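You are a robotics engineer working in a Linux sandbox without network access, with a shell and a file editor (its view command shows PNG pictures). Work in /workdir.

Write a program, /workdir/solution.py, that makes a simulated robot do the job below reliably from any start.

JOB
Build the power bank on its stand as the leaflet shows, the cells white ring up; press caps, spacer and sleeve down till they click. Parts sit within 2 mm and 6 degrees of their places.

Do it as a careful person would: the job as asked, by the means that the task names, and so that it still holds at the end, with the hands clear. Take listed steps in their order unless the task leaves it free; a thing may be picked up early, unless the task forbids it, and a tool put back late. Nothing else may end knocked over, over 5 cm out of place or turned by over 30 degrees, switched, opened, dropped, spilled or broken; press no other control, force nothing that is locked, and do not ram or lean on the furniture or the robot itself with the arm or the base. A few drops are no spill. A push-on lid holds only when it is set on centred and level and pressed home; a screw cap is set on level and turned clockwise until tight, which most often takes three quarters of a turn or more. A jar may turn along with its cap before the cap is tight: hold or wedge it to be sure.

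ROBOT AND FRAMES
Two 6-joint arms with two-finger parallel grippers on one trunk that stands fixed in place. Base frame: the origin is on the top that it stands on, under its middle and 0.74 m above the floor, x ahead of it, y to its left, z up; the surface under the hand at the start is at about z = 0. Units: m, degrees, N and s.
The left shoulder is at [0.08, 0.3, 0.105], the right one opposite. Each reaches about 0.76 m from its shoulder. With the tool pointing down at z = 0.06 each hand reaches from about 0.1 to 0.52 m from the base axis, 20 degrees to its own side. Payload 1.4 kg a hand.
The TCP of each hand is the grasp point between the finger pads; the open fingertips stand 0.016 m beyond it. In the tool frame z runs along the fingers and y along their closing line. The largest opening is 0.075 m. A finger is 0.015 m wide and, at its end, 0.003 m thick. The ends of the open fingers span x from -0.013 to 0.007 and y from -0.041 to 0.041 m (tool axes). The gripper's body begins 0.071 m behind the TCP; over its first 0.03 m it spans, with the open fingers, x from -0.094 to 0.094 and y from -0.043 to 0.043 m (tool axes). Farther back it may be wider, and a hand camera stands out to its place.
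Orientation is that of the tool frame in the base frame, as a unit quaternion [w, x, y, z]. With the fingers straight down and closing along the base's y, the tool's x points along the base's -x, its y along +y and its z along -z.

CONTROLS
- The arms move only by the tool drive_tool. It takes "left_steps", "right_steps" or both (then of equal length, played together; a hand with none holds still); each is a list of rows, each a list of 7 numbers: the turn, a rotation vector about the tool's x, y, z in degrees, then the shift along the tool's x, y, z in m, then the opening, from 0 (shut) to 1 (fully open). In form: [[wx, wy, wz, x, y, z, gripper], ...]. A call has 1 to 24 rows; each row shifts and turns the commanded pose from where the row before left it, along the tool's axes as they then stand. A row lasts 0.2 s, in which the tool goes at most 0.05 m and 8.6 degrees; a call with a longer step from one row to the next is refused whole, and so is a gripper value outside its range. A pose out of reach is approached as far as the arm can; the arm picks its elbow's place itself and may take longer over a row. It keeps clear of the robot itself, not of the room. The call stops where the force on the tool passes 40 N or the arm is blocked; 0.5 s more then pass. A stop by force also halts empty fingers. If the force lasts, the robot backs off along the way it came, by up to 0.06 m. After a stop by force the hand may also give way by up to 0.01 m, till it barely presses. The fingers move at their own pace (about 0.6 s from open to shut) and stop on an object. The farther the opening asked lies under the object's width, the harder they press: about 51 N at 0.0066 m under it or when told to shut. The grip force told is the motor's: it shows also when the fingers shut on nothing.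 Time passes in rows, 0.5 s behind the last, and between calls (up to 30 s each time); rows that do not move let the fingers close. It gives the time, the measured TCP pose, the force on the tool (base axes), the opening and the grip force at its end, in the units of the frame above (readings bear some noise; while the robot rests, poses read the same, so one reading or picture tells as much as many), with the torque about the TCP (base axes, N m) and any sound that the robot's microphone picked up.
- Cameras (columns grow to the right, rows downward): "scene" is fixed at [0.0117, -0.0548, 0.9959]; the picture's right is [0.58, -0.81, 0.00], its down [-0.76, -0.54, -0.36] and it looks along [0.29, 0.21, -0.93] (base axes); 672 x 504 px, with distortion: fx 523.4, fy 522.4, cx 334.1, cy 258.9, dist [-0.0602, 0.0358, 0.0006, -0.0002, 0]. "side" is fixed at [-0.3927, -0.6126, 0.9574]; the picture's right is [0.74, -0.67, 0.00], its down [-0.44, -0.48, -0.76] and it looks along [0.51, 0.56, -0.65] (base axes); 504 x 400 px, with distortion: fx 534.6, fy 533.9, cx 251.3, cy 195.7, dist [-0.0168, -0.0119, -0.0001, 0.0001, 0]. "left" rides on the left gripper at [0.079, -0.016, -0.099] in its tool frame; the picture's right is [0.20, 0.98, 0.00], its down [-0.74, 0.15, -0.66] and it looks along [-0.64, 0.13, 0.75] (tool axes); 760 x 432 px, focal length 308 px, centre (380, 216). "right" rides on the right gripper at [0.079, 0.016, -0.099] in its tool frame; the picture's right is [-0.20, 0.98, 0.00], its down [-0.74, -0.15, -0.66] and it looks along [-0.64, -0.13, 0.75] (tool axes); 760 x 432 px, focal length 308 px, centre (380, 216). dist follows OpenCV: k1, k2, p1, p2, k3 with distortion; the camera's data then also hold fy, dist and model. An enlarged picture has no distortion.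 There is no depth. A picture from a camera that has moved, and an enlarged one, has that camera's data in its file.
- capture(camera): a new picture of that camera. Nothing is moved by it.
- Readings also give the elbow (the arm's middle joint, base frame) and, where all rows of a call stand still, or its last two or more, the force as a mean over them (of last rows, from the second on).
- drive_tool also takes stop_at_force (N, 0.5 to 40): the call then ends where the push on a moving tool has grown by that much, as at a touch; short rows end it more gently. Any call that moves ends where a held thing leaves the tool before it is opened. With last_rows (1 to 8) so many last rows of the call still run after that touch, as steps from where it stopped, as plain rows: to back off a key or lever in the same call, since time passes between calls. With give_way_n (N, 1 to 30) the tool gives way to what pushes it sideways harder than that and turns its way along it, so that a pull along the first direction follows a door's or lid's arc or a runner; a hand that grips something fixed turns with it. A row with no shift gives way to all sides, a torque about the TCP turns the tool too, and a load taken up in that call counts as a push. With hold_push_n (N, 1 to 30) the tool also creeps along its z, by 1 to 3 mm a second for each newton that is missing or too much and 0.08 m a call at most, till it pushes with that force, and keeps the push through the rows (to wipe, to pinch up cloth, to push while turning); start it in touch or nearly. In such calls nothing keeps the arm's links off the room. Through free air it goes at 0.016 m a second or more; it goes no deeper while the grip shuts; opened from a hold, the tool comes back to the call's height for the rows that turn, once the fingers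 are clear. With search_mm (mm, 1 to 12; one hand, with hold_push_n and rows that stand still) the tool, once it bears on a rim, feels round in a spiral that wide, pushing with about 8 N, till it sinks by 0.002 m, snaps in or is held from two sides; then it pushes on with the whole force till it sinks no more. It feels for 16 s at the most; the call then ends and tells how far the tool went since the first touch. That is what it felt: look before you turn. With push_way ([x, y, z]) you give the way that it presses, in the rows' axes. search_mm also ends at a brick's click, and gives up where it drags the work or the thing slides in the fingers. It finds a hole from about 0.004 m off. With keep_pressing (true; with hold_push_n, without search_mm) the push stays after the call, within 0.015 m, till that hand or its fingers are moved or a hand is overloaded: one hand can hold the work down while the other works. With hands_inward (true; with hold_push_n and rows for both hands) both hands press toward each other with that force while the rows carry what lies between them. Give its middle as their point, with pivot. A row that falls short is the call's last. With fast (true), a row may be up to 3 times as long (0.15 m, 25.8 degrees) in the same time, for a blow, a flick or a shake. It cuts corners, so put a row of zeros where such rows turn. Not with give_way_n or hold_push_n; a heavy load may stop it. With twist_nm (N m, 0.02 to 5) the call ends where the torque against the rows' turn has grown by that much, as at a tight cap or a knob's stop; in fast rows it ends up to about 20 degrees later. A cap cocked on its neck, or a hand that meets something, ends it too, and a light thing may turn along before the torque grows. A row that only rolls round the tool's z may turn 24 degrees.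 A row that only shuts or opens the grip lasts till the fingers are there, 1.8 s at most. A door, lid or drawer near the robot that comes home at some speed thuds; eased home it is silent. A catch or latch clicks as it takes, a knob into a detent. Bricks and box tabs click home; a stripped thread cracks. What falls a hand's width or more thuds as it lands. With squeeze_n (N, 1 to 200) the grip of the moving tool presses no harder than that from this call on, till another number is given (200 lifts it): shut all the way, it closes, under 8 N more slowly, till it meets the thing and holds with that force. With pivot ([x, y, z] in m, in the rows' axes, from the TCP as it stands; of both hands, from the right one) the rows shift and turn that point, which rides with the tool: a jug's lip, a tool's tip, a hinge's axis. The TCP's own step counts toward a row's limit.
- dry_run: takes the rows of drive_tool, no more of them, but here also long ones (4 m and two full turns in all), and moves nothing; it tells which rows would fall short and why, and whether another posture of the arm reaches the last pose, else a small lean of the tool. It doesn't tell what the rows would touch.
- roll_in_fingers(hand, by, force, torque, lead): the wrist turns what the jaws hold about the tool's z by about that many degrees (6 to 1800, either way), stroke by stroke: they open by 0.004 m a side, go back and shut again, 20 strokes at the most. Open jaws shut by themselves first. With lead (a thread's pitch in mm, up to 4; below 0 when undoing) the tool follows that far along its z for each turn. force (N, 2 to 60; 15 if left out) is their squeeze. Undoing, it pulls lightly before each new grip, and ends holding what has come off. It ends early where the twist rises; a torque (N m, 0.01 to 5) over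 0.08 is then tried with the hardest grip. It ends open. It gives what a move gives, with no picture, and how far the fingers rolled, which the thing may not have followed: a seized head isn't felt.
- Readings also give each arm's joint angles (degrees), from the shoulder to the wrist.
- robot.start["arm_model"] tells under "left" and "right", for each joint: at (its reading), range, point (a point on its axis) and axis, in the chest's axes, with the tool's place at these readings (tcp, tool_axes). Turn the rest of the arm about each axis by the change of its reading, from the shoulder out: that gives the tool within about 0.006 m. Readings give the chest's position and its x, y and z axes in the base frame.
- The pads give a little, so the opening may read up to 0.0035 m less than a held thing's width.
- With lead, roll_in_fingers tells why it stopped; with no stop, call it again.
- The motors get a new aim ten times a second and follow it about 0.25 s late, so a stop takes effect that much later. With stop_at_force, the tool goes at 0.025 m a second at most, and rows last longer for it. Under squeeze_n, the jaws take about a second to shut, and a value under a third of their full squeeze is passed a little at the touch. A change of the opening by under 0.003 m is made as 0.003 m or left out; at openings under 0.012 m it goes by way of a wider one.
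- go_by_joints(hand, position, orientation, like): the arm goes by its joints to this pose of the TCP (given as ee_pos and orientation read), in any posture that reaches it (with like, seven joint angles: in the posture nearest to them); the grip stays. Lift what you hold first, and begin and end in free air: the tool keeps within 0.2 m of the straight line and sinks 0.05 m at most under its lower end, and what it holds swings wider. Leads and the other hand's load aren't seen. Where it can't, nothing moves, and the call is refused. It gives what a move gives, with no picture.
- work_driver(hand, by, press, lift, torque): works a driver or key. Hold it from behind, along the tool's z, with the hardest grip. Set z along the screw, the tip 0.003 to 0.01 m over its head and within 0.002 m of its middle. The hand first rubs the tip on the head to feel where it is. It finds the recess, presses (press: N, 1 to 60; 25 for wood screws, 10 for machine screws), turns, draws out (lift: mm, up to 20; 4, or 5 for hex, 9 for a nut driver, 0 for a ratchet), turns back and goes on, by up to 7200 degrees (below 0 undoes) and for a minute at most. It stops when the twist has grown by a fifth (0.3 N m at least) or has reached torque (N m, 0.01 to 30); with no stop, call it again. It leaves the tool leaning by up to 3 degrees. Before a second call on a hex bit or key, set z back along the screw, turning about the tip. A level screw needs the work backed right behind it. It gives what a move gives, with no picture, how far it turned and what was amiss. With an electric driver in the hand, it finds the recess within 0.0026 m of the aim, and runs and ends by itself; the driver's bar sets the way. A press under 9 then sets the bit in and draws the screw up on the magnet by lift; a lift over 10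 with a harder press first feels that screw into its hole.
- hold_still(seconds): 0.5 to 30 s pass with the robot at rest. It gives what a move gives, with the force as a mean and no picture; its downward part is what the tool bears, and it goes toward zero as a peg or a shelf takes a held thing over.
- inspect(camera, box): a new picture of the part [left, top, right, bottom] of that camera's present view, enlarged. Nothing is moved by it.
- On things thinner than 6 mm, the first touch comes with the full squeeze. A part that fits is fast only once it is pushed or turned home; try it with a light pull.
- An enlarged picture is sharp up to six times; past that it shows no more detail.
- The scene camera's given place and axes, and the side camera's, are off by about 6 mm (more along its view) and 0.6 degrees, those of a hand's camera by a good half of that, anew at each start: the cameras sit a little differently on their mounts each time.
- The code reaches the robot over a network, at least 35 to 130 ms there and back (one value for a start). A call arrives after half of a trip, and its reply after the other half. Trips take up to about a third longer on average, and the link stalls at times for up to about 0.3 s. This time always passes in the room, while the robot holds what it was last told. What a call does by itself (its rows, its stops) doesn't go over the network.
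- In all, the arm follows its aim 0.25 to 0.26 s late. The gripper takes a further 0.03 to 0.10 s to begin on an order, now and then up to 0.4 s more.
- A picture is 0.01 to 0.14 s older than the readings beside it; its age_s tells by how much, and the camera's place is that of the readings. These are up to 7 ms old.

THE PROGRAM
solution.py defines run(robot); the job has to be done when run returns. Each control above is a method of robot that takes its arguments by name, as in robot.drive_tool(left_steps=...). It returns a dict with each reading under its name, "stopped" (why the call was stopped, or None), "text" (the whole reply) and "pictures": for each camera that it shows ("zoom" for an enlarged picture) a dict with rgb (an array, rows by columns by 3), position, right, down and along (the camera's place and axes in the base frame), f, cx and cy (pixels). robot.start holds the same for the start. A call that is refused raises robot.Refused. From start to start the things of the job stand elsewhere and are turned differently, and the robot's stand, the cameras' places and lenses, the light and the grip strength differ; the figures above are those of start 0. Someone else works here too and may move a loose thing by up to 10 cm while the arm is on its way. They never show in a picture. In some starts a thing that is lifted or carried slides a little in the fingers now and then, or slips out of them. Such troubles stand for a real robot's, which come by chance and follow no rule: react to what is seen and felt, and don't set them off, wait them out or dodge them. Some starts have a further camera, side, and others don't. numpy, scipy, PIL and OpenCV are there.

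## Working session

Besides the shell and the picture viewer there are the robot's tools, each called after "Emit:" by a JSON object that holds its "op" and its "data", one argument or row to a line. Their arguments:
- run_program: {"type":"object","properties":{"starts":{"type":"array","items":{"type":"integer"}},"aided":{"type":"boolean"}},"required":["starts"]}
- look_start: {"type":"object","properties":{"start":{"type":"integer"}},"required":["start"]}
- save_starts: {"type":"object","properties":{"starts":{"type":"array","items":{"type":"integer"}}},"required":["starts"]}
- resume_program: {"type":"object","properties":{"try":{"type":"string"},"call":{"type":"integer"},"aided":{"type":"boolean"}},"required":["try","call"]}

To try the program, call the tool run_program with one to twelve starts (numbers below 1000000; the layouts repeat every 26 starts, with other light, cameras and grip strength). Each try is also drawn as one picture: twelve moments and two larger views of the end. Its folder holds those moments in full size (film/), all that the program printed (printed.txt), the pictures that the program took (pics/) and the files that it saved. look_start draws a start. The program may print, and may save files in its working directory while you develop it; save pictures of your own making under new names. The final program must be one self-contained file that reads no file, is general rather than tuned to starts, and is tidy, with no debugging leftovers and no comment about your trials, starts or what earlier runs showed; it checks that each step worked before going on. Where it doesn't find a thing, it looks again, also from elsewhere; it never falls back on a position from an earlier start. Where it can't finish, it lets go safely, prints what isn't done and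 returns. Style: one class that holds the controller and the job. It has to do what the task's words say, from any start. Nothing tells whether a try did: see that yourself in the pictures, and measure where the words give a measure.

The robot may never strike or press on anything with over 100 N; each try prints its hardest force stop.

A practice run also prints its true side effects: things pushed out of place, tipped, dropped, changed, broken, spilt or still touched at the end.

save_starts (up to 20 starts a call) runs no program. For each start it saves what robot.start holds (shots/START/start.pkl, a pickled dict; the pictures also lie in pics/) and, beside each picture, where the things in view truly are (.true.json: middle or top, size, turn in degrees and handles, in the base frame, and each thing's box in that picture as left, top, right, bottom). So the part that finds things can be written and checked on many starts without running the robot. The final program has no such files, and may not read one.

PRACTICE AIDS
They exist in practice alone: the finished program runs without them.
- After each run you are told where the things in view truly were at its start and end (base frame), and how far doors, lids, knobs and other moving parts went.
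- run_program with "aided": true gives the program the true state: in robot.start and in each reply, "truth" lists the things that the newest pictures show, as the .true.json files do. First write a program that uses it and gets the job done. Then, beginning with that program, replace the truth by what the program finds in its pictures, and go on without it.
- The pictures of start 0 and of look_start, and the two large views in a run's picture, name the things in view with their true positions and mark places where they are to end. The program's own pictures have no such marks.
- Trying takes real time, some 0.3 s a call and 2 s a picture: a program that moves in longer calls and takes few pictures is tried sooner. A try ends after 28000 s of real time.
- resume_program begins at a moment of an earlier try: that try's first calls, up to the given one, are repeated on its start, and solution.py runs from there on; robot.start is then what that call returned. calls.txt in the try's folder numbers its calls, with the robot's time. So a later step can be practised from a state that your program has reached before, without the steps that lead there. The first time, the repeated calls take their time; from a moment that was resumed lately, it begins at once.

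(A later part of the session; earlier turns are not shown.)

View /workdir/runs/040_start6/film.png

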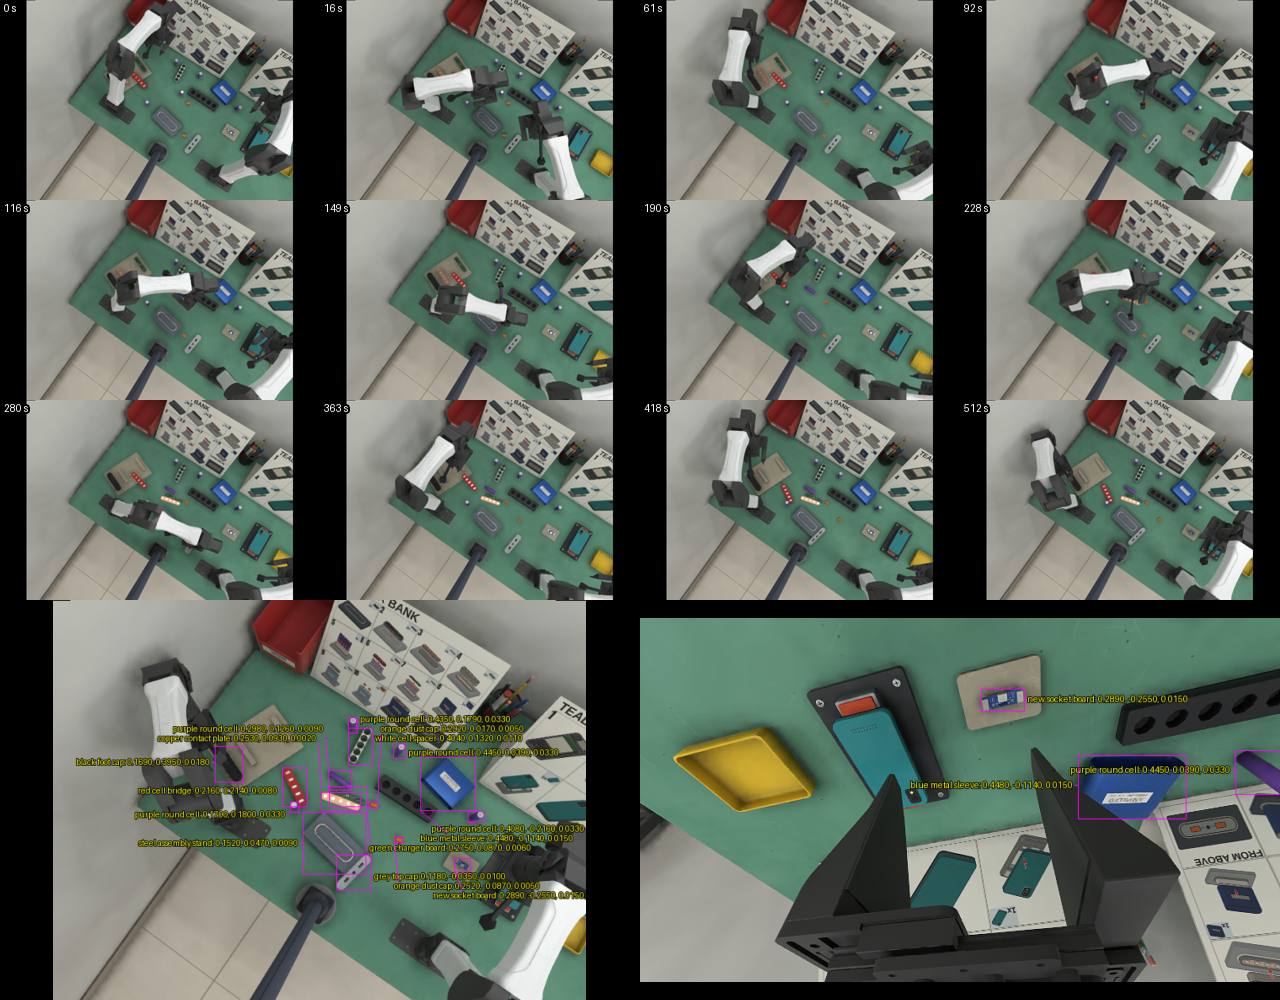

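```bash
cd /workdir; wc -l src/*.py; cat src/a_geom.py src/b_arm.py src/c_shapes.py
```

```text
   129 src/a_geom.py
    69 src/b_arm.py
    51 src/c_shapes.py
   382 src/d_vision.py
    85 src/e_room.py
   148 src/f_job.py
   616 src/g_class.py
   140 src/h_plan.py
   423 src/i_handle.py
  2043 total
"""Builds the power bank on its stand with two soft, camera-guided arms."""
import itertools
from types import SimpleNamespace as Record

import cv2
import numpy as np
from scipy.linalg import block_diag
from scipy.ndimage import binary_opening, distance_transform_edt, grey_opening, map_coordinates
from scipy.spatial import ConvexHull
from scipy.spatial.transform import Rotation

MM = 1e-3
DEG = np.pi / 180
EX, EY, EZ = np.eye(3)


# ---------------------------------------------------------------- rigid motions

def rot(v):
    """Rotation matrix of a rotation vector."""
    return cv2.Rodrigues(np.asarray(v, float))[0]


def rotvec(R):
    return Rotation.from_matrix(R).as_rotvec()


def frame(R=None, p=None):
    X = np.eye(4)
    if R is not None:
        X[:3, :3] = R
    if p is not None:
        X[:3, 3] = p
    return X


def shift(x=0.0, y=0.0, z=0.0):
    return frame(p=(x, y, z))


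def turn(axis, angle):
    return frame(rot(axis * angle))


def flat(x, y, z, yaw):
    return frame(rot(EZ * yaw), (x, y, z))


def inv(X):
    return frame(X[:3, :3].T, -X[:3, :3].T @ X[:3, 3])


def apply(X, points):
    return np.asarray(points) @ X[:3, :3].T + X[:3, 3]


def nudge(X, d):
    """X shifted by d[:3] and turned by d[3:], both along its own axes."""
    return X @ frame(rot(d[3:]), d[:3])


def offset(A, B):
    """The d for which nudge(A, d) is B."""
    D = inv(A) @ B
    return np.r_[D[:3, 3], rotvec(D[:3, :3])]


def adjoint(X):
    """Carries a small shift and turn from the axes of X to those that X is given in."""
    R, p = X[:3, :3], X[:3, 3]
    return np.block([[R, np.cross(p, R.T).T], [np.zeros((3, 3)), R]])


def spread(*sigma):
    """Covariance of a pose from three shifts in mm and three turns in degrees."""
    return np.diag(np.multiply(sigma, [MM] * 3 + [DEG] * 3) ** 2)


def yaw_of(X):
    return np.arctan2(X[1, 0], X[0, 0])


def tilt_of(X):
    return np.arccos(np.clip(X[2, 2], -1, 1))


def unit(v):
    return v / np.maximum(np.linalg.norm(v, axis=-1, keepdims=True), 1e-12)


# ---------------------------------------------------------------- shapes (given in mm)

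def rounded(length, width, radius, z, x=0.0, y=0.0, steps=4):
    """Level outline of a rectangle with rounded corners."""
    points = []
    for k, (sx, sy) in enumerate(((1, 1), (-1, 1), (-1, -1), (1, -1))):
        a = (k + np.linspace(0, 1, steps + 1)) * np.pi / 2
        points.append(np.c_[x + sx * (length / 2 - radius) + radius * np.cos(a),
                            y + sy * (width / 2 - radius) + radius * np.sin(a), np.full(len(a), z)])
    return np.vstack(points) * MM


def disc(radius, z, x=0.0, y=0.0, steps=20, phase=0.0):
    a = (np.arange(steps) + phase) * 2 * np.pi / steps
    return np.c_[x + radius * np.cos(a), y + radius * np.sin(a), np.full(steps, z)] * MM


def slab(length, width, radius, z0, z1, bevel=0.0, x=0.0, y=0.0, steps=4):
    """Corner points of an upright prism whose upper and lower edges are bevelled."""
    rings = [(0, z0 + bevel), (0, z1 - bevel)]
    if bevel:
        rings += [(0.3 * bevel, z0 + 0.3 * bevel), (0.3 * bevel, z1 - 0.3 * bevel), (bevel, z0), (bevel, z1)]
    return np.vstack([rounded(length - 2 * d, width - 2 * d, max(radius - d, 0.01), z, x, y, steps)
                      for d, z in rings])


def planes(points):
    """Bounding planes (outward normal, offset) of the convex hull of the points."""
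    return np.unique(ConvexHull(points).equations.round(5), axis=0)


def hidden(eye, points, bounds, margin):
    """Which points lie behind or in a convex body, grown by the margin, as seen from the eye."""
    start = bounds[:, :3] @ eye + bounds[:, 3] - margin
    rate = (points - eye) @ bounds[:, :3].T
    t = -start / np.where(np.abs(rate) < 1e-12, 1e-12, rate)
    enter = np.where(rate < 0, t, 0).max(axis=1)
    leave = np.where(rate >= 0, t, 1).min(axis=1)
    return enter < np.minimum(leave, 1)


# ---------------------------------------------------------------- the arms

UPPER_ARM, FOREARM, WRIST_LINK = 0.264, np.array([0.245, 0.0, 0.06]), 0.074
SHOULDER = np.array([0.02, 0.0, 0.1051])
WRIST_TO_TCP, WRIST_MOTOR = np.array([0.044, 0.0, 0.1662]), np.array([0.0, 0.0, 0.05])
TOOL_AT_ZERO = np.array([[0.0, 0.0, 1.0], [0.0, 1.0, 0.0], [-1.0, 0.0, 0.0]])
BASES = {'left': np.array([0.06, 0.3, 0.0]), 'right': np.array([0.06, -0.3, 0.0])}
LIMITS = np.array([[-145, -86, -84, -87, -86, -116], [145, 115, 82, 87, 86, 116]]) * DEG


def about(axis, angle):
    """Rotation matrices about the x (0), y (1) or z (2) axis for an array of angles."""
    R = np.zeros(np.shape(angle) + (3, 3))
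    i, j = (axis + 1) % 3, (axis + 2) % 3
    R[..., axis, axis] = 1
    R[..., i, i] = R[..., j, j] = np.cos(angle)
    R[..., j, i] = np.sin(angle)
    R[..., i, j] = -R[..., j, i]
    return R


def chain(base, q):
    """Tool poses and the shoulder, elbow, forearm end, wrist and wrist motor points for arrays of joint angles."""
    q = np.asarray(q)
    R = about(2, q[..., 0])
    joints = [base + R @ SHOULDER]
    for k, link in ((1, EZ * UPPER_ARM), (2, FOREARM), (3, EX * WRIST_LINK)):
        R = R @ about(1, q[..., k])
        joints.append(joints[-1] + R @ link)
    joints.append(joints[-1] + R @ WRIST_MOTOR)
    R = R @ about(2, q[..., 4]) @ about(0, q[..., 5]) @ TOOL_AT_ZERO
    X = np.zeros(q.shape[:-1] + (4, 4))
    X[..., :3, :3], X[..., :3, 3], X[..., 3, 3] = R, joints[3] + R @ WRIST_TO_TCP, 1
    return X, np.stack(joints, -2)


def forward(base, q):
    return chain(base, q)[0]


def inverse(base, X):
    """Joint angles (elbow up) for arrays of tool poses; NaN where the arm is too short."""
    R = X[..., :3, :3]
    w = X[..., :3, 3] - R @ WRIST_TO_TCP - base
    q1 = np.arctan2(w[..., 1], w[..., 0])
    M = about(2, -q1) @ R @ TOOL_AT_ZERO.T
    pitch = np.arctan2(-M[..., 2, 0], M[..., 0, 0])
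    a = np.hypot(w[..., 0], w[..., 1]) - WRIST_LINK * np.cos(pitch) - SHOULDER[0]
    b = w[..., 2] + WRIST_LINK * np.sin(pitch) - SHOULDER[2]
    fore = np.linalg.norm(FOREARM)
    c = (a * a + b * b - UPPER_ARM ** 2 - fore ** 2) / (2 * UPPER_ARM * fore)
    bend = np.arccos(np.where(np.abs(c) < 0.98, c, np.nan))
    q2 = np.arctan2(a, b) - np.arctan2(fore * np.sin(bend), UPPER_ARM + fore * np.cos(bend))
    q3 = bend - np.arctan2(FOREARM[0], FOREARM[2])
    return np.stack([q1, q2, q3, pitch - q2 - q3, np.arcsin(np.clip(M[..., 1, 0], -1, 1)),
                     np.arctan2(-M[..., 1, 2], M[..., 1, 1])], -1)


def slack(q):
    """Distance of the joint angles from their nearest limit; negative where they are out of reach."""
    return np.nan_to_num(np.minimum(q - LIMITS[0], LIMITS[1] - q).min(-1), nan=-1.0)


def jacobian(base, q):
    """Motion of the tool along and about its own axes for each joint."""
    X = forward(base, np.vstack([q, q + 1e-5 * np.eye(6)]))
    return np.array([offset(X[0], Y) for Y in X[1:]]).T / 1e-5


# ---------------------------------------------------------------- the parts

def model(bodies, loops=()):
    """A thing as convex bodies and level loops on the first of them. Each comes with the colour
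    weights under which its inside is brighter than its surroundings (None: its outline is unused)."""
    corners = np.vstack([points for points, _ in bodies])
    return Record(bodies=bodies, loops=loops, bounds=[planes(points) for points, _ in bodies],
                  corners=corners[ConvexHull(corners).vertices], low=corners.min(0), high=corners.max(0),
                  middle=(corners.min(0) + corners.max(0)) / 2)


def jaws(width):
    """Both fingers and the gripper's body in the tool's axes."""
    tip = [(5.8, 0, 16), (-4.6, 0, 16), (7, 1.7, 15.4), (6.8, 2.73, 15), (-4.6, 2, 15.4),
           (5, 0, -3), (-21.3, 0, -3), (6.8, 5.9, -3), (-19, 4, -3)]
    root = [(7.5, 0, -2), (-21, 0, -2), (7.5, 6.5, -2), (-21, 6.5, -2), (-55, 0, -32),
            (7.5, 0, -57), (-95, 0, -45), (-95, 30, -45), (7.5, 31, -45), (7.5, 31, -57)]
    return model([((np.array(points) * MM + EY * (width / 2 + 0.18 * MM)) * [1, side, 1], weights)
                  for points, weights in ((tip, DARK), (root, None)) for side in (1, -1)] +
                 [(slab(104, 90, 1, -80, -56, x=-43, steps=1), None)])


DARK, LIGHT = (-0.25, -0.45, -0.3), (0.7, -0.1, 0.4)
ROW = np.arange(-2, 3) * 21.0
PINS, PORTS = (-47.0, 47.0), (-26.0, 26.0)
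MODELS = {
    'stand': model([(slab(150.1, 80.1, 5.4, 13.4, 13.8), (-0.1, -0.9, 1))],
                   [(rounded(121, 37.4, 16.4, 17), (0.5, 0.5, 0)), (rounded(114.8, 30.8, 13.1, 16.5), (-0.5, -0.5, 0))]),
    'holder': model([(slab(167.4, 43, 3, 0, 16), DARK)], [(disc(11, 16, x, steps=8, phase=0.5), DARK) for x in ROW * 32 / 21]),
    'foot cap': model([(np.vstack([slab(113.4, 29.4, 12.6, 0, 4.5, 0.6), slab(109.6, 26, 11, 5, 9.8, 0.3)]),
                        (-0.4, -0.4, -0.2))]),
    'plate': model([(slab(105.2, 21.4, 8.8, 0, 1.2), (1, -0.6, -0.4))] +
                   [(np.vstack([disc(5.8, 1.2, x), disc(5.2, 3, x)]), (-0.9, 0.1, 0.8)) for x in ROW]),
    'spacer': model([(slab(106.2, 22.2, 8.9, 0, 22, 0.25, steps=3), LIGHT)],
                    [(disc(9.8, 22, x, steps=12, phase=0.5), DARK) for x in ROW]),
    'cell': model([(np.vstack([disc(8.7, 0), disc(9.2, 0.5), disc(9.2, 63.4), disc(8.9, 63.8)]), (0.5, -1, 0.6)),
                   (np.vstack([disc(4.1, 64), disc(4.1, 65)]), None)], [(disc(7.33, 64.2), (0, 1, 0))]),
    'bridge': model([(slab(109.6, 25.4, 10.7, 0, 10.3, 1), (1, -1, 0))],
                    [(rounded(6.2, 12.2, 1, 10.4, x), (0, 0.5, 0.5)) for x in ROW]),
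    'board': model([(slab(101.8, 18.5, 5.8, 0, 1.6), (-1, 0.7, -0.2))] +
                   [(slab(14.2, 6.6, 0.3, 1.6, 10.2, 0, x, steps=1), (1, -0.8, 0)) for x in PORTS],
                   [(disc(1.85, 1.6, x), (1, -0.6, 0)) for x in PINS]),
    'sleeve': model([(slab(113.4, 29.4, 12.6, 0, 86), (-0.4, -0.6, 1))] +
                    [(slab(60.4, 0.1, 0.01, 35.7, 54, y=y, steps=1), (0.6, 0, -0.6)) for y in (-14.65, 14.65)],
                    [(rounded(111, 27, 11.4, z), (0.3, 0, -1)) for z in (0, 86)]),
    'top cap': model([(slab(113.4, 29.4, 12.6, 3.2, 7, 0.45), LIGHT), (slab(109.6, 26, 11, 0, 3.2), None)],
                     [(rounded(15.4, 7.4, 0.1, 7, x, steps=1), DARK) for x in PORTS] + [(disc(4.5, 7.5), DARK)]),
    'dust cap': model([(slab(20, 12, 2.6, 5, 9, 0.4), (1, -0.4, -0.6)), (slab(13.7, 6, 0.5, 0, 5), (1, -0.4, -0.6))]),
}
```

```bash
cd /workdir; cat src/d_vision.py src/e_room.py
```

```text
# ---------------------------------------------------------------- pictures

TABLE_COLOUR = np.array([85.0, 125.0, 104.0], np.float32)


def table_gain(rgb):
    """Gains that bring the green table top to its usual colour; None where it doesn't show."""
    r, g, b = (pixels := rgb[::4, ::4].reshape(-1, 3).astype(np.float32)).T
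    table = pixels[(g > 1.3 * r) & (g > 1.06 * b) & (b > 1.05 * r) & (g < 2.6 * r) & (g > 40) & (g < 250)]
    if len(table) < 0.04 * len(pixels):
        return None
    lit = table[table[:, 1] >= np.median(table[:, 1])]
    return TABLE_COLOUR / np.median(lit, axis=0)


def camera_pose(picture):
    axes = np.c_[picture['right'], picture['down'], picture['along']]
    return frame(Rotation.from_matrix(axes).as_matrix(), picture['position'])


def pixels(view, points):
    """Where points in the camera's axes lie in the view."""
    return points[..., :2] / np.maximum(points[..., 2:], 1e-3) * view.f + view.centre


def rays(view, where):
    where = (np.asarray(where, float) - view.centre) / view.f
    return np.concatenate([where, np.ones_like(where[..., :1])], -1)


def inside(view, where, border=0):
    height, width = view.image.shape[:2]
    return np.all((where >= border) & (where <= [width - 1 - border, height - 1 - border]), -1)


def sample(image, where):
    where = np.asarray(where, np.float32)
    return cv2.remap(image, where[..., 0], where[..., 1], cv2.INTER_LINEAR, borderMode=cv2.BORDER_REPLICATE)


def shrunk(view, factor):
    if factor <= 1:
        return view
    image = cv2.resize(view.image, None, fx=1 / factor, fy=1 / factor, interpolation=cv2.INTER_AREA)
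    return Record(image=image, f=view.f / factor, centre=(view.centre + 0.5) / factor - 0.5)


def coarsened(view):
    """The view at the size at which its colours are read."""
    if not hasattr(view, 'coarse'):
        view.coarse = shrunk(view, view.f / 1050)
    return view.coarse


def cropped(view, where, margin):
    low = np.maximum(where.min(0) - margin, 0).astype(int)
    high = (where.max(0) + margin).astype(int)
    return Record(image=view.image[low[1]:high[1], low[0]:high[0]], f=view.f, centre=view.centre - low)


def outline(view, X, shape, step, blockers=()):
    """Points on the edges that the shape shows from pose X in the camera's axes, about a step of pixels
    apart, with their outward normals in the picture, their colour weights and the share that is in sight.
    Blockers are (pose in the camera's axes, model, margin)."""
    eye = inv(X)[:3, 3]
    lines = [(points, weights, k, True) for k, (points, weights) in enumerate(shape.bodies) if weights]
    lines += [(points, weights, 0, False) for points, weights in shape.loops
              if (eye[2] > points[0, 2]) == (points[0, 2] > 0)]
    found = []
    for points, weights, owner, hull in lines:
        seen = apply(X, points)
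        where = pixels(view, seen)
        a = cv2.convexHull(where.astype(np.float32), returnPoints=False)[:, 0] if hull else np.arange(len(points))
        b = np.roll(a, -1)
        along = where[b] - where[a]
        length = np.linalg.norm(along, axis=1) + 1e-9
        count = int(np.clip(length.sum() / step, 10, 400))
        run = (np.arange(count) + 0.5) * length.sum() / count
        k = np.searchsorted(np.cumsum(length), run)
        t = 1 + (run - np.cumsum(length)[k]) / length[k]
        t = (t * seen[a[k], 2] / (t * seen[a[k], 2] + (1 - t) * seen[b[k], 2]))[:, None]
        sense = np.sign(np.sum(where[a, 0] * where[b, 1] - where[a, 1] * where[b, 0]))
        found.append(np.c_[points[a[k]] * (1 - t) + points[b[k]] * t, sense * unit(along[k])[:, ::-1] * [1, -1],
                           np.tile(weights, (count, 1)), np.full(count, owner)])
    found = np.vstack(found)
    points, owner = found[:, :3], found[:, 8]
    shown = np.ones(len(points), bool)
    for k, bounds in enumerate(shape.bounds):
        shown &= (owner == k) | ~hidden(eye, points + unit(eye - points) * MM, bounds, 0.15 * MM)
    seen = apply(X, points)
    clear = shown & inside(view, pixels(view, seen), 4) & (seen[:, 2] > 0.02)
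    for Y, other, margin in blockers:
        ends = apply(inv(Y), seen - unit(seen) * (2.5 * margin + 0.5 * MM))
        for bounds in other.bounds:
            clear &= ~hidden(inv(Y)[:3, 3], ends, bounds, margin)
    found = found[clear]
    return found[:, :3], found[:, 3:5], found[:, 5:8], clear.sum() / max(shown.sum(), 1)


def edge_offsets(view, where, normals, weights, reach):
    """How far along each normal the best edge of the wanted colour lies, and whether there is one."""
    steps = np.arange(-reach - 3, reach + 4)
    line = where[:, None] + steps[None, :, None] * normals[:, None]
    aside = 1.5 * (normals[:, ::-1] * [-1, 1])[:, None]
    profile = np.einsum('ijk,ik->ij', sum(sample(view.image, line + k * aside) for k in (-1, 0, 1)) / 3, weights)
    fall = (profile[:, :-4] + 2 * profile[:, 1:-3] - 2 * profile[:, 3:-1] - profile[:, 4:]) / 6
    steps = steps[3:-3]
    peak = (fall[:, 1:-1] >= fall[:, :-2]) & (fall[:, 1:-1] >= fall[:, 2:])
    score = np.where(peak, fall[:, 1:-1] * np.exp(-0.5 * (steps / (0.8 * reach)) ** 2), -1)
    i, j = np.arange(len(where)), score.argmax(1)
    before, best, after = fall[i, j], fall[i, j + 1], fall[i, j + 2]
    fine = np.clip(0.5 * (before - after) / np.minimum(before - 2 * best + after, -1e-6), -0.5, 0.5)
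    return steps[j] + fine, (score[i, j] > 0) & (best > 3)


def pixel_rates(view, X, points, normals):
    """How far edge points move along their normals in the picture as the pose is nudged."""
    seen = apply(X, points)
    g = np.c_[normals, -np.sum(normals * seen[:, :2], 1) / seen[:, 2]] * view.f / seen[:, 2:] @ X[:3, :3]
    return np.c_[g, np.cross(points, g)]


def rough_pose(view, X, shape, prior, blockers):
    """The best match of the outline among poses that the prior allows, and the step of that search in pixels."""
    middle = (shape.low + shape.high) / 2
    rates = pixel_rates(view, X, np.tile(middle, (2, 1)), np.eye(2))
    scatter = rates @ prior @ rates.T
    reach = min(3 * np.sqrt(np.linalg.eigvalsh(scatter)[-1]) + 3, 300)
    factor = max(1.0, reach / 18)
    small = shrunk(view, factor)
    smooth = cv2.GaussianBlur(small.image, (0, 0), 0.9)
    slopes = [cv2.Sobel(smooth, -1, 1, 0) / -8, cv2.Sobel(smooth, -1, 0, 1) / -8]
    span = np.arange(-round(reach / factor), round(reach / factor) + 1)
    moves = np.stack(np.meshgrid(span, span), -1).reshape(-1, 2)
    unlikely = 0.02 * np.sum(moves @ np.linalg.inv(scatter / factor ** 2 + np.eye(2)) * moves, 1)
    toward = unit(X[:3, :3].T @ apply(X, middle))
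    radius = (shape.high - shape.low)[:2].max() / 2 * small.f / X[2, 3]

    def tries(sigma):
        count = min(int(2.5 * sigma * radius / 2 + 0.5), 5)
        return np.linspace(-2.5 * sigma, 2.5 * sigma, 2 * count + 1) if count else [0.0]

    best = (-np.inf, X, moves[0] * 0)
    variances, axes = np.linalg.eigh(prior[3:, 3:])
    for angle, scale in itertools.product(tries(np.sqrt(variances[-1])),
                                          tries(np.sqrt(toward @ prior[:3, :3] @ toward) / X[2, 3])):
        Y = nudge(X, np.r_[toward * scale * X[2, 3], axes[:, -1] * angle])
        points, normals, weights, _ = outline(small, Y, shape, max(2, radius / 9), blockers)
        if len(points) < 6:
            continue
        where = pixels(small, apply(Y, points))[:, None] + moves
        score = np.zeros(len(moves))
        for w in np.unique(weights, axis=0):
            these = np.all(weights == w, 1)
            fall = sum(sample(slope @ w.astype(np.float32), where[these]) * normals[these, k, None]
                       for k, slope in enumerate(slopes))
            score += np.clip(fall, -3, 6).sum(0)
        score = score / len(points) - unlikely
        if score.max() > best[0]:
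            best = (score.max(), Y, moves[score.argmax()])
    _, Y, move = best
    ray = unit(apply(Y, middle))
    swing = frame(rot(np.cross(ray, unit(rays(small, pixels(small, ray) + move)))))
    d = offset(X, Y) + prior @ rates.T @ np.linalg.solve(scatter + 1e-3 * np.eye(2), move * factor)
    Z = nudge(X, d)
    Z[:3, 3] += unit(apply(swing @ Y, middle)) * np.linalg.norm(apply(Z, middle)) - apply(Z, middle)
    return Z, factor


def fit_pose(view, X, shape, prior, blockers=()):
    """Fits the shape's edges to the view, starting from the expected pose X with its covariance.
    Gives the pose, the information that the picture holds about it, its pull against the expectation,
    the matched share of the edges in sight, and the share that is in sight; None where next to nothing is."""
    points, normals, _, _ = outline(view, X, shape, 12, blockers)
    if len(points) < 5:
        return None
    rates = pixel_rates(view, X, points, normals)
    reach = 2.5 * np.sqrt(np.sum(rates @ prior * rates, 1).mean())
    view = cropped(view, pixels(view, apply(X, shape.corners)), 3 * reach + 20)
    Y = X
    if reach > 9:
        Y, factor = rough_pose(view, X, shape, prior, blockers)
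        reach = 4 * factor
    stiffness = np.linalg.inv(prior)
    for reach in (max(reach, 4), max(reach / 1.5, 4), max(reach / 2.5, 3), max(reach / 4, 3), 3):
        level = shrunk(view, reach / 7)
        reach = int(round(min(reach, 7)))
        points, normals, weights, share = outline(level, Y, shape, 4, blockers)
        if len(points) < 8:
            return None
        where = pixels(level, apply(Y, points))
        offsets, good = edge_offsets(level, where, normals, weights, reach)
        goal = where + offsets[:, None] * normals
        for _ in range(3):
            miss = np.sum((goal - pixels(level, apply(Y, points))) * normals, 1)
            rates = pixel_rates(level, Y, points, normals)
            w = good / (1 + (miss / (0.35 * reach)) ** 2) ** 2 * min(1.0, 60 / len(points))
            information = rates.T @ (rates * w[:, None])
            Y = nudge(Y, np.linalg.solve(information + stiffness, rates.T @ (w * miss) + stiffness @ offset(Y, X)))
    close = max(1.2, 0.3 * MM * view.f / Y[2, 3])
    return Record(pose=Y, information=information, pull=stiffness @ offset(X, Y),
                  match=np.mean(good & (np.abs(miss) < close)), share=share, count=len(points))


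def mosaic(whole, tiles, zoom):
    """One undistorted view from enlarged pictures of the same camera, evened out in brightness."""
    height, width = np.multiply(whole['rgb'].shape[:2], zoom)
    view = Record(image=np.zeros((height, width, 3), np.float32), f=whole['f'] * zoom,
                  centre=np.array([whole['cx'], whole['cy']]) * zoom - 0.5)
    gain = table_gain(whole['rgb'])
    gain = np.ones(3) if gain is None else gain
    for tile in tiles:
        k = view.f / tile['f']
        move = np.c_[np.eye(2) * k, view.centre - k * (np.array([tile['cx'], tile['cy']]) - 0.5)]
        rgb = tile['rgb'].astype(np.float32)
        same = cv2.warpAffine(whole['rgb'], np.c_[np.eye(2) * zoom / k, (0.5 * (zoom - 1) - move[:, 2]) / k],
                              rgb.shape[1::-1], borderMode=cv2.BORDER_REPLICATE)
        rgb *= (gain * np.median((same[::6, ::6] + 1.0) / (rgb[::6, ::6] + 1.0))).astype(np.float32)
        cv2.warpAffine(rgb, move, (int(width), int(height)), view.image, borderMode=cv2.BORDER_TRANSPARENT)
    return view


# ---------------------------------------------------------------- finding things

# Ranges of log(red / green), log(blue / green) and brightness.
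COLOURS = {
    'table': ((-0.56, -0.24), (-0.3, -0.09), (35, 255)),
    'card': ((0.03, 0.24), (-0.33, -0.1), (45, 230)),
    'stand': ((-0.17, -0.035), (0.02, 0.16), (50, 170)),
    'holder': ((-0.12, 0.12), (-0.12, 0.12), (0, 80)),
    'foot cap': ((-0.2, 0.2), (-0.25, 0.2), (0, 62)),
    'plate': ((0.26, 0.65), (-0.55, -0.17), (60, 400)),
    'spacer': ((-0.1, 0.09), (-0.14, 0.02), (105, 400)),
    'cell': ((0.05, 0.8), (0.35, 1.3), (35, 400)),
    'bridge': ((0.8, 2.5), (-0.45, 0.25), (55, 400)),
    'board': ((-1.3, -0.45), (-0.7, -0.31), (35, 200)),
    'sleeve': ((-1.6, -0.25), (0.17, 1.0), (25, 400)),
    'top cap': ((-0.07, 0.05), (-0.045, 0.06), (100, 400)),
    'dust cap': ((0.42, 1.0), (-1.6, -0.65), (70, 400)),
}
BENCH = np.array([[-0.1, -0.62], [0.64, 0.82]])


def coloured(view, *names):
    """Mask of the pixels that have one of the named colours."""
    if not hasattr(view, 'tints'):
        r, g, b = cv2.split(cv2.GaussianBlur(view.image, (0, 0), 0.8) + 1)
        view.tints = cv2.merge([np.log(r / g), np.log(b / g), np.maximum(np.maximum(r, g), b)])
    return np.any([cv2.inRange(view.tints, *np.transpose(COLOURS[name])) for name in names], 0)


def lookup(view, mask, points):
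    """The mask's value at points given in the camera's axes; 0 outside the view."""
    scale = view.f / np.maximum(points[..., 2], 1e-3)
    u, v = (np.rint(points[..., k] * scale + view.centre[k]).astype(int) for k in (0, 1))
    within = (u >= 0) & (v >= 0) & (u < mask.shape[1]) & (v < mask.shape[0]) & (points[..., 2] > 0.02)
    return within * mask[v * within, u * within]


def likely_places(view, eye, kind, rest, count):
    """Places at which the resting thing's colour fills its outline and the bench shows round it, best first."""
    to_camera = inv(eye)
    corners = apply(rest, MODELS[kind].corners)
    low, high = corners.min(0), corners.max(0)
    size = (high - low)[:2] / 2
    heights = (0.8 * high[2], 0.45 * high[2]) if high[2] > 0.04 else (high[2],)
    scale = view.f / max(eye[2, 3], 0.1)
    kernel = cv2.getStructuringElement(cv2.MORPH_ELLIPSE, (2 * int(scale * min(0.013, size.min() * 1.15)) + 1,) * 2)
    ground, tinted = coloured(view, 'table', 'card'), coloured(view, kind)
    if kind == 'cell':  # from above, little but its white top shows
        own = (cv2.dilate(tinted.astype(np.uint8), kernel) > 0) & ~ground
    else:
        speck = np.ones((1, 1) if kind == 'spacer' else (2, 2), np.uint8)
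        own = cv2.morphologyEx(cv2.morphologyEx(tinted.astype(np.uint8), cv2.MORPH_OPEN, speck), cv2.MORPH_CLOSE, kernel) > 0
    way = rays(view, np.argwhere(own[::2, ::2])[:, ::-1] * 2) @ eye[:3, :3].T
    way = way[way[:, 2] < -0.1]
    pitch = np.clip(size.min() / 3, 3 * MM, 7 * MM)
    spots = np.rint((eye[:2, 3] + way[:, :2] * (heights[0] - eye[2, 3]) / way[:, 2:]) / pitch)
    spots = np.unique(spots @ [1, 1j]) * pitch
    spots = np.c_[spots.real, spots.imag, np.zeros(len(spots))]
    spots = spots[np.all((spots[:, :2] > BENCH[0]) & (spots[:, :2] < BENCH[1]), 1)]
    square = np.stack(np.meshgrid(np.linspace(-0.85, 0.85, 6), np.linspace(-0.7, 0.7, 3)), -1).reshape(-1, 2)
    border = np.array([(x, y) for x in np.linspace(-1, 1, 5) for y in (-1, 0, 1) if max(abs(x), abs(y)) == 1])
    within = np.vstack([np.c_[square * size, np.full(len(square), z)] for z in heights])
    around = [np.c_[border * (size + 7 * MM), np.full(len(border), z)] for z in (low[2], high[2])]
    yaws = np.arange(0, np.pi, 10 * DEG) if size.max() > 1.2 * size.min() else np.zeros(1)
    scores = np.zeros((len(spots), len(yaws)))
    middles = apply(to_camera, spots)[:, None].astype(np.float32)
    for k, yaw in enumerate(yaws):
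        R = to_camera[:3, :3] @ rot(EZ * yaw)
        clear = np.any([lookup(view, ground, middles + ring @ R.T) for ring in around], 0).mean(1)
        some = clear > 0.3
        spill = np.all([lookup(view, tinted, middles[some] + ring @ R.T) for ring in around], 0).mean(1)
        scores[some, k] = (lookup(view, own, middles[some] + within @ R.T).mean(1) - spill) * (0.3 + 0.7 * clear[some])
    places = []
    while len(places) < count and scores.size and scores.max() > 0.3:
        i, k = np.unravel_index(scores.argmax(), scores.shape)
        places.append(flat(*spots[i], yaws[k]))
        scores[np.linalg.norm(spots - spots[i], axis=1) < max(size.max(), 0.017)] = 0
    return places


def silhouette(view, X, shape, margin):
    """Mask of the pixels within a margin of a shape that has the pose X in the camera's axes."""
    mask, corners = np.zeros(view.image.shape[:2], np.uint8), apply(X, shape.corners)
    if corners[:, 2].min() > 0.03:
        hull = cv2.convexHull(np.rint(pixels(view, corners)).astype(np.int32))
        cv2.fillConvexPoly(mask, hull, 1)
        cv2.polylines(mask, [hull], True, 1, int(2 * margin * view.f / corners[:, 2].mean()) + 1)
    return mask > 0


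def grown(mask, by):
    """The mask widened by so many pixels."""
    return cv2.distanceTransform((~mask).astype(np.uint8), cv2.DIST_L2, 3) <= by


def colour_votes(view, kind, explained, scale):
    """How much each pixel speaks for a thing of that kind: its colour does, unless the patch is too wide or
    is explained by something else, and bare ground speaks against it. The scale is in pixels to the metre."""
    size = (MODELS[kind].high - MODELS[kind].low) * scale
    own = cv2.morphologyEx((coloured(view, kind) & ~explained).astype(np.uint8), cv2.MORPH_OPEN, np.ones((2, 2), np.uint8)) > 0
    gap, wide = min(0.011 * scale, 0.45 * size[1]), 0.8 * np.linalg.norm(np.sort(size)[:2])
    own = ~grown(~grown(own, gap), gap)
    own &= ~grown(~grown(~own, wide), 1.5 * wide)
    return np.where(own, 1, np.where(coloured(view, 'table', 'card'), -1, -0.25 * ~explained)).astype(np.float32)


def skin(shape, dice, count=120):
    """Points all over a shape, counted from its middle, and the outward area that each stands for."""
    hull = ConvexHull(shape.corners - shape.middle)
    corners = hull.points[hull.simplices]
    areas = np.linalg.norm(np.cross(corners[:, 1] - corners[:, 0], corners[:, 2] - corners[:, 0]), axis=1) / 2
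    faces = np.searchsorted(np.cumsum(areas), (np.arange(count) + 0.5) * areas.sum() / count)
    return np.einsum('ij,ijk->ik', dice.dirichlet(np.ones(3), count), corners[faces]), hull.equations[faces, :3] / count


def likely_poses(sights, shape, rests, region, apart):
    """Poses, however tilted, in which a shape covers the most votes of all the sights, with their merits, best
    first. A sight is a view, its camera's pose and its votes; the region is a box for the shape's middle."""
    dice = np.random.default_rng(0)
    points, areas = np.float32(skin(shape, dice))

    def merit(turns, middles):
        R = np.float32(np.swapaxes(turns.as_matrix(), 1, 2))
        where, facing = points @ R + np.float32(middles[:, None]), areas @ R
        lowest = where[..., 2].min(1)
        total = -(np.minimum(lowest, 0) / 0.02) ** 2 - 0.5 * np.abs(lowest) - 10 * np.abs(middles - middles.clip(*region)).sum(1)
        for view, eye, votes in sights:
            ray = where - np.float32(eye[:3, 3])
            shown = np.maximum(-np.sum(facing * unit(ray), -1), 0)
            total += np.sum(shown * lookup(view, votes, ray @ np.float32(eye[:3, :3])), 1)
        return total

    middles = [region.mean(0)]
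    for view, eye, votes in sights:
        way = rays(view, dice.permutation(np.argwhere(votes > 0))[:, ::-1]) @ eye[:3, :3].T
        way = np.tile(way[way[:, 2] < -0.2], (1 + 4000 // (len(way) + 1), 1))
        heights = region[0, 2] + np.ptp(region[:, 2]) * dice.random((len(way), 1)) ** 2
        spots = eye[:3, 3] + way * (heights - eye[2, 3]) / way[:, 2:]
        middles += list(spots[np.all(spots == spots.clip(*region), 1)][:4000])
    middles = np.array(middles)
    turns = (Rotation.from_euler('xyz', dice.normal(0, [0.15, 0.15, 20], middles.shape))
             * Rotation.from_matrix(dice.choice(rests, len(middles))[:, :3, :3]))
    scores, chosen = merit(turns, middles), []
    for _ in range(32):
        chosen.append(scores.argmax())
        scores[np.linalg.norm(middles - middles[chosen[-1]], axis=1) < 0.04] -= 0.03
        scores[chosen[-1]] = -np.inf
    turns, middles, parents = turns[chosen], middles[chosen], np.repeat(np.arange(32), 40)
    for scale in np.geomspace(1, 0.06, 22):
        steps = dice.normal(0, scale, (len(parents), 6)) * dice.random((len(parents), 6)) ** 2 * np.repeat([0.025, 0.7], 3)
        steps[::40] = 0
        turns, middles = Rotation.from_rotvec(steps[:, 3:]) * turns[parents], middles[parents] + steps[:, :3]
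        scores = merit(turns, middles)
        best = np.arange(32) * 40 + scores.reshape(32, 40).argmax(1)
        best = best[np.argsort(-scores[best])]
        turns, middles, scores = turns[best], middles[best], scores[best]
    return [(frame(turns[k].as_matrix(), middles[k]) @ shift(*-shape.middle), scores[k]) for k in range(32)
            if np.all(np.linalg.norm(middles[:k] - middles[k], axis=1) > apart)]


# ---------------------------------------------------------------- the room

GRID = 6 * MM
LEVELS = np.arange(0, 0.34, 0.01)
COLUMNS = np.stack(np.meshgrid(*(np.arange(a, b, GRID) for a, b in BENCH.T), indexing='ij'), -1)
FEET = np.dstack([COLUMNS, np.zeros(COLUMNS.shape[:2])])
FIXTURES = [(shift(), 0.05, 0.03), (shift(), 0.025, 1.0)] + [(frame(p=base), 0.055, 0.4) for base in BASES.values()]
ARM_BALLS = np.array([(0.45, 0.55, 0, 0, 0, 0.04), (0, 1, 0, 0, 0, 0.05), (0, 0.75, 0.25, 0, 0, 0.04), (0, 0.5, 0.5, 0, 0, 0.04),
                      (0, 0.25, 0.75, 0, 0, 0.04), (0, 0, 1, 0, 0, 0.045), (0, 0, 0, 0, 1, 0.048)])
ROUGH_HAND = np.array([(0, 0, -10, 45, 0), (-15, 0, -60, 55, 0), (-65, 0, -60, 55, 0), (65, 0, -95, 35, 0),
                       (-44, 0, -125, 35, 0), (-44, 0, -185, 42, 0)]) * MM
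HAND_CORNERS = np.array([(x, y, z) for x, w, z in ((97, 25, -88), (-95, 45, -45), (7, 45, -55), (-80, 20, -200))
                         for y in (-w, w)]) * MM


def free_heights(view, eye, ground):
    """For each column of the bench, the lowest level through which the view sees bare ground."""
    to_camera = inv(eye)
    feet = apply(to_camera, FEET).astype(np.float32)
    heights = np.full(COLUMNS.shape[:2], np.inf)
    for z in LEVELS[LEVELS < eye[2, 3] - 0.03][::-1]:
        heights[lookup(view, ground, feet + (z * to_camera[:3, 2]).astype(np.float32))] = z
    return heights


def distance_field(heights):
    """Distances to whatever stands on the bench. What no view looks through is taken to lean back
    like the leaflets; a row in which no table shows is a wall."""
    heights = heights.copy()
    x, y = COLUMNS[..., 0], COLUMNS[..., 1]
    bare = heights == 0
    far_edge = np.where(bare, x, -np.inf).max(0)
    behind = np.maximum(x - np.maximum(grey_opening(far_edge, 25), 0.42), 0)
    heights = np.minimum(heights, np.maximum(0.03 + 2.2 * behind, np.where(x < 0.4, 0.06, 0.13 * (x < far_edge))))
    heights[(x < 0) | (np.min([np.hypot(*(COLUMNS - X[:2, 3]).T).T for X, _, _ in FIXTURES], 0) < 0.1)] = 0
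    heights[y > y[:, bare.sum(0) > 10].max() + GRID] = np.inf
    across = np.stack([cv2.distanceTransform((heights <= z).astype(np.uint8), cv2.DIST_L2, 5) for z in LEVELS], -1)
    across = np.minimum(across, 100) * GRID
    return np.stack([np.hypot(across, np.maximum(z - LEVELS - 0.005, 0)).min(-1) for z in LEVELS], -1) - np.maximum(
        heights[..., None].clip(0, 1) - LEVELS, 0) / 3


def room_distance(field, points):
    where = np.concatenate([(points[..., :2] - BENCH[0]) / GRID, points[..., 2:] / LEVELS[1]], -1)
    return map_coordinates(field, np.moveaxis(where, -1, 0), order=1, mode='nearest')


def prism_distance(X, half, height, points):
    """Signed distance of points from an upright prism with round ends that stands at pose X."""
    p = apply(inv(X), points)
    radius = min(half[1], 0.013) if half[0] > half[1] else half[1]
    a, b = np.abs(p[..., 0]) - half[0] + radius, np.abs(p[..., 1]) - half[1] + radius
    side = np.hypot(np.maximum(a, 0), np.maximum(b, 0)) + np.minimum(np.maximum(a, b), 0) - radius
    up = np.abs(p[..., 2] - height / 2) - height / 2
    return np.hypot(np.maximum(side, 0), np.maximum(up, 0)) + np.minimum(np.maximum(side, up), 0)


def hand_balls(width):
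    """Balls (x, y, z, radius, room to spare) that cover the gripper, in the tool's axes."""
    finger = [(x, y, z, r, spare) for xs, y, z, r, spare in (
        ((-3, 4), 1.4, 14.5, 1.5, 0), ((-11, -3, 5), 2, 6, 2, 0), ((-18, -7, 4), 3, -3, 3, 0),
        ((-29, -14, 1), 6, -16, 6, 1), ((-45, -24, -3), 11, -32, 11, 3), ((-80, -45, -8), 14, -50, 14, 4)) for x in xs]
    finger = np.array(finger) * MM + [0, width / 2, 0, 0, 0]
    body = [(x, y, -64, 18, 5) for x in (-77, -44, -11) for y in (-27, 0, 27)]
    body += [(79, -12, -99, 20, 5), (79, 12, -99, 20, 5), (50, 0, -90, 16, 5), (20, 0, -85, 16, 5),
             (-44, 0, -100, 30, 6), (-44, 0, -135, 30, 6), (-44, 0, -166, 36, 8), (-44, 0, -200, 36, 8)]
    return np.vstack([finger, finger * [1, -1, 1, 1, 1], np.array(body) * MM])


def load_balls(X, shape):
    """Balls on the surface of a held thing."""
    counts = np.ceil((shape.high - shape.low) / 0.028).astype(int) + 1
    r = 2 * MM
    points = list(itertools.product(*(np.linspace(a + r, b - r, n) for a, b, n in zip(shape.low, shape.high, counts))))
    return np.c_[apply(X, points), np.full(len(points), r), np.zeros(len(points))]


def arm_balls(base, q, carried):
    """Centres, radii and wanted spare room of the balls that the tool carries and of those on the arm."""
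    X, joints = chain(base, q)
    centres = carried[:, :3] @ np.swapaxes(X[..., :3, :3], -1, -2) + X[..., None, :3, 3]
    return (np.concatenate([centres, ARM_BALLS[:, :5] @ joints], -2), np.r_[carried[:, 3], ARM_BALLS[:, 5]],
            np.r_[carried[:, 4], np.full(len(ARM_BALLS), 0.01)])
```

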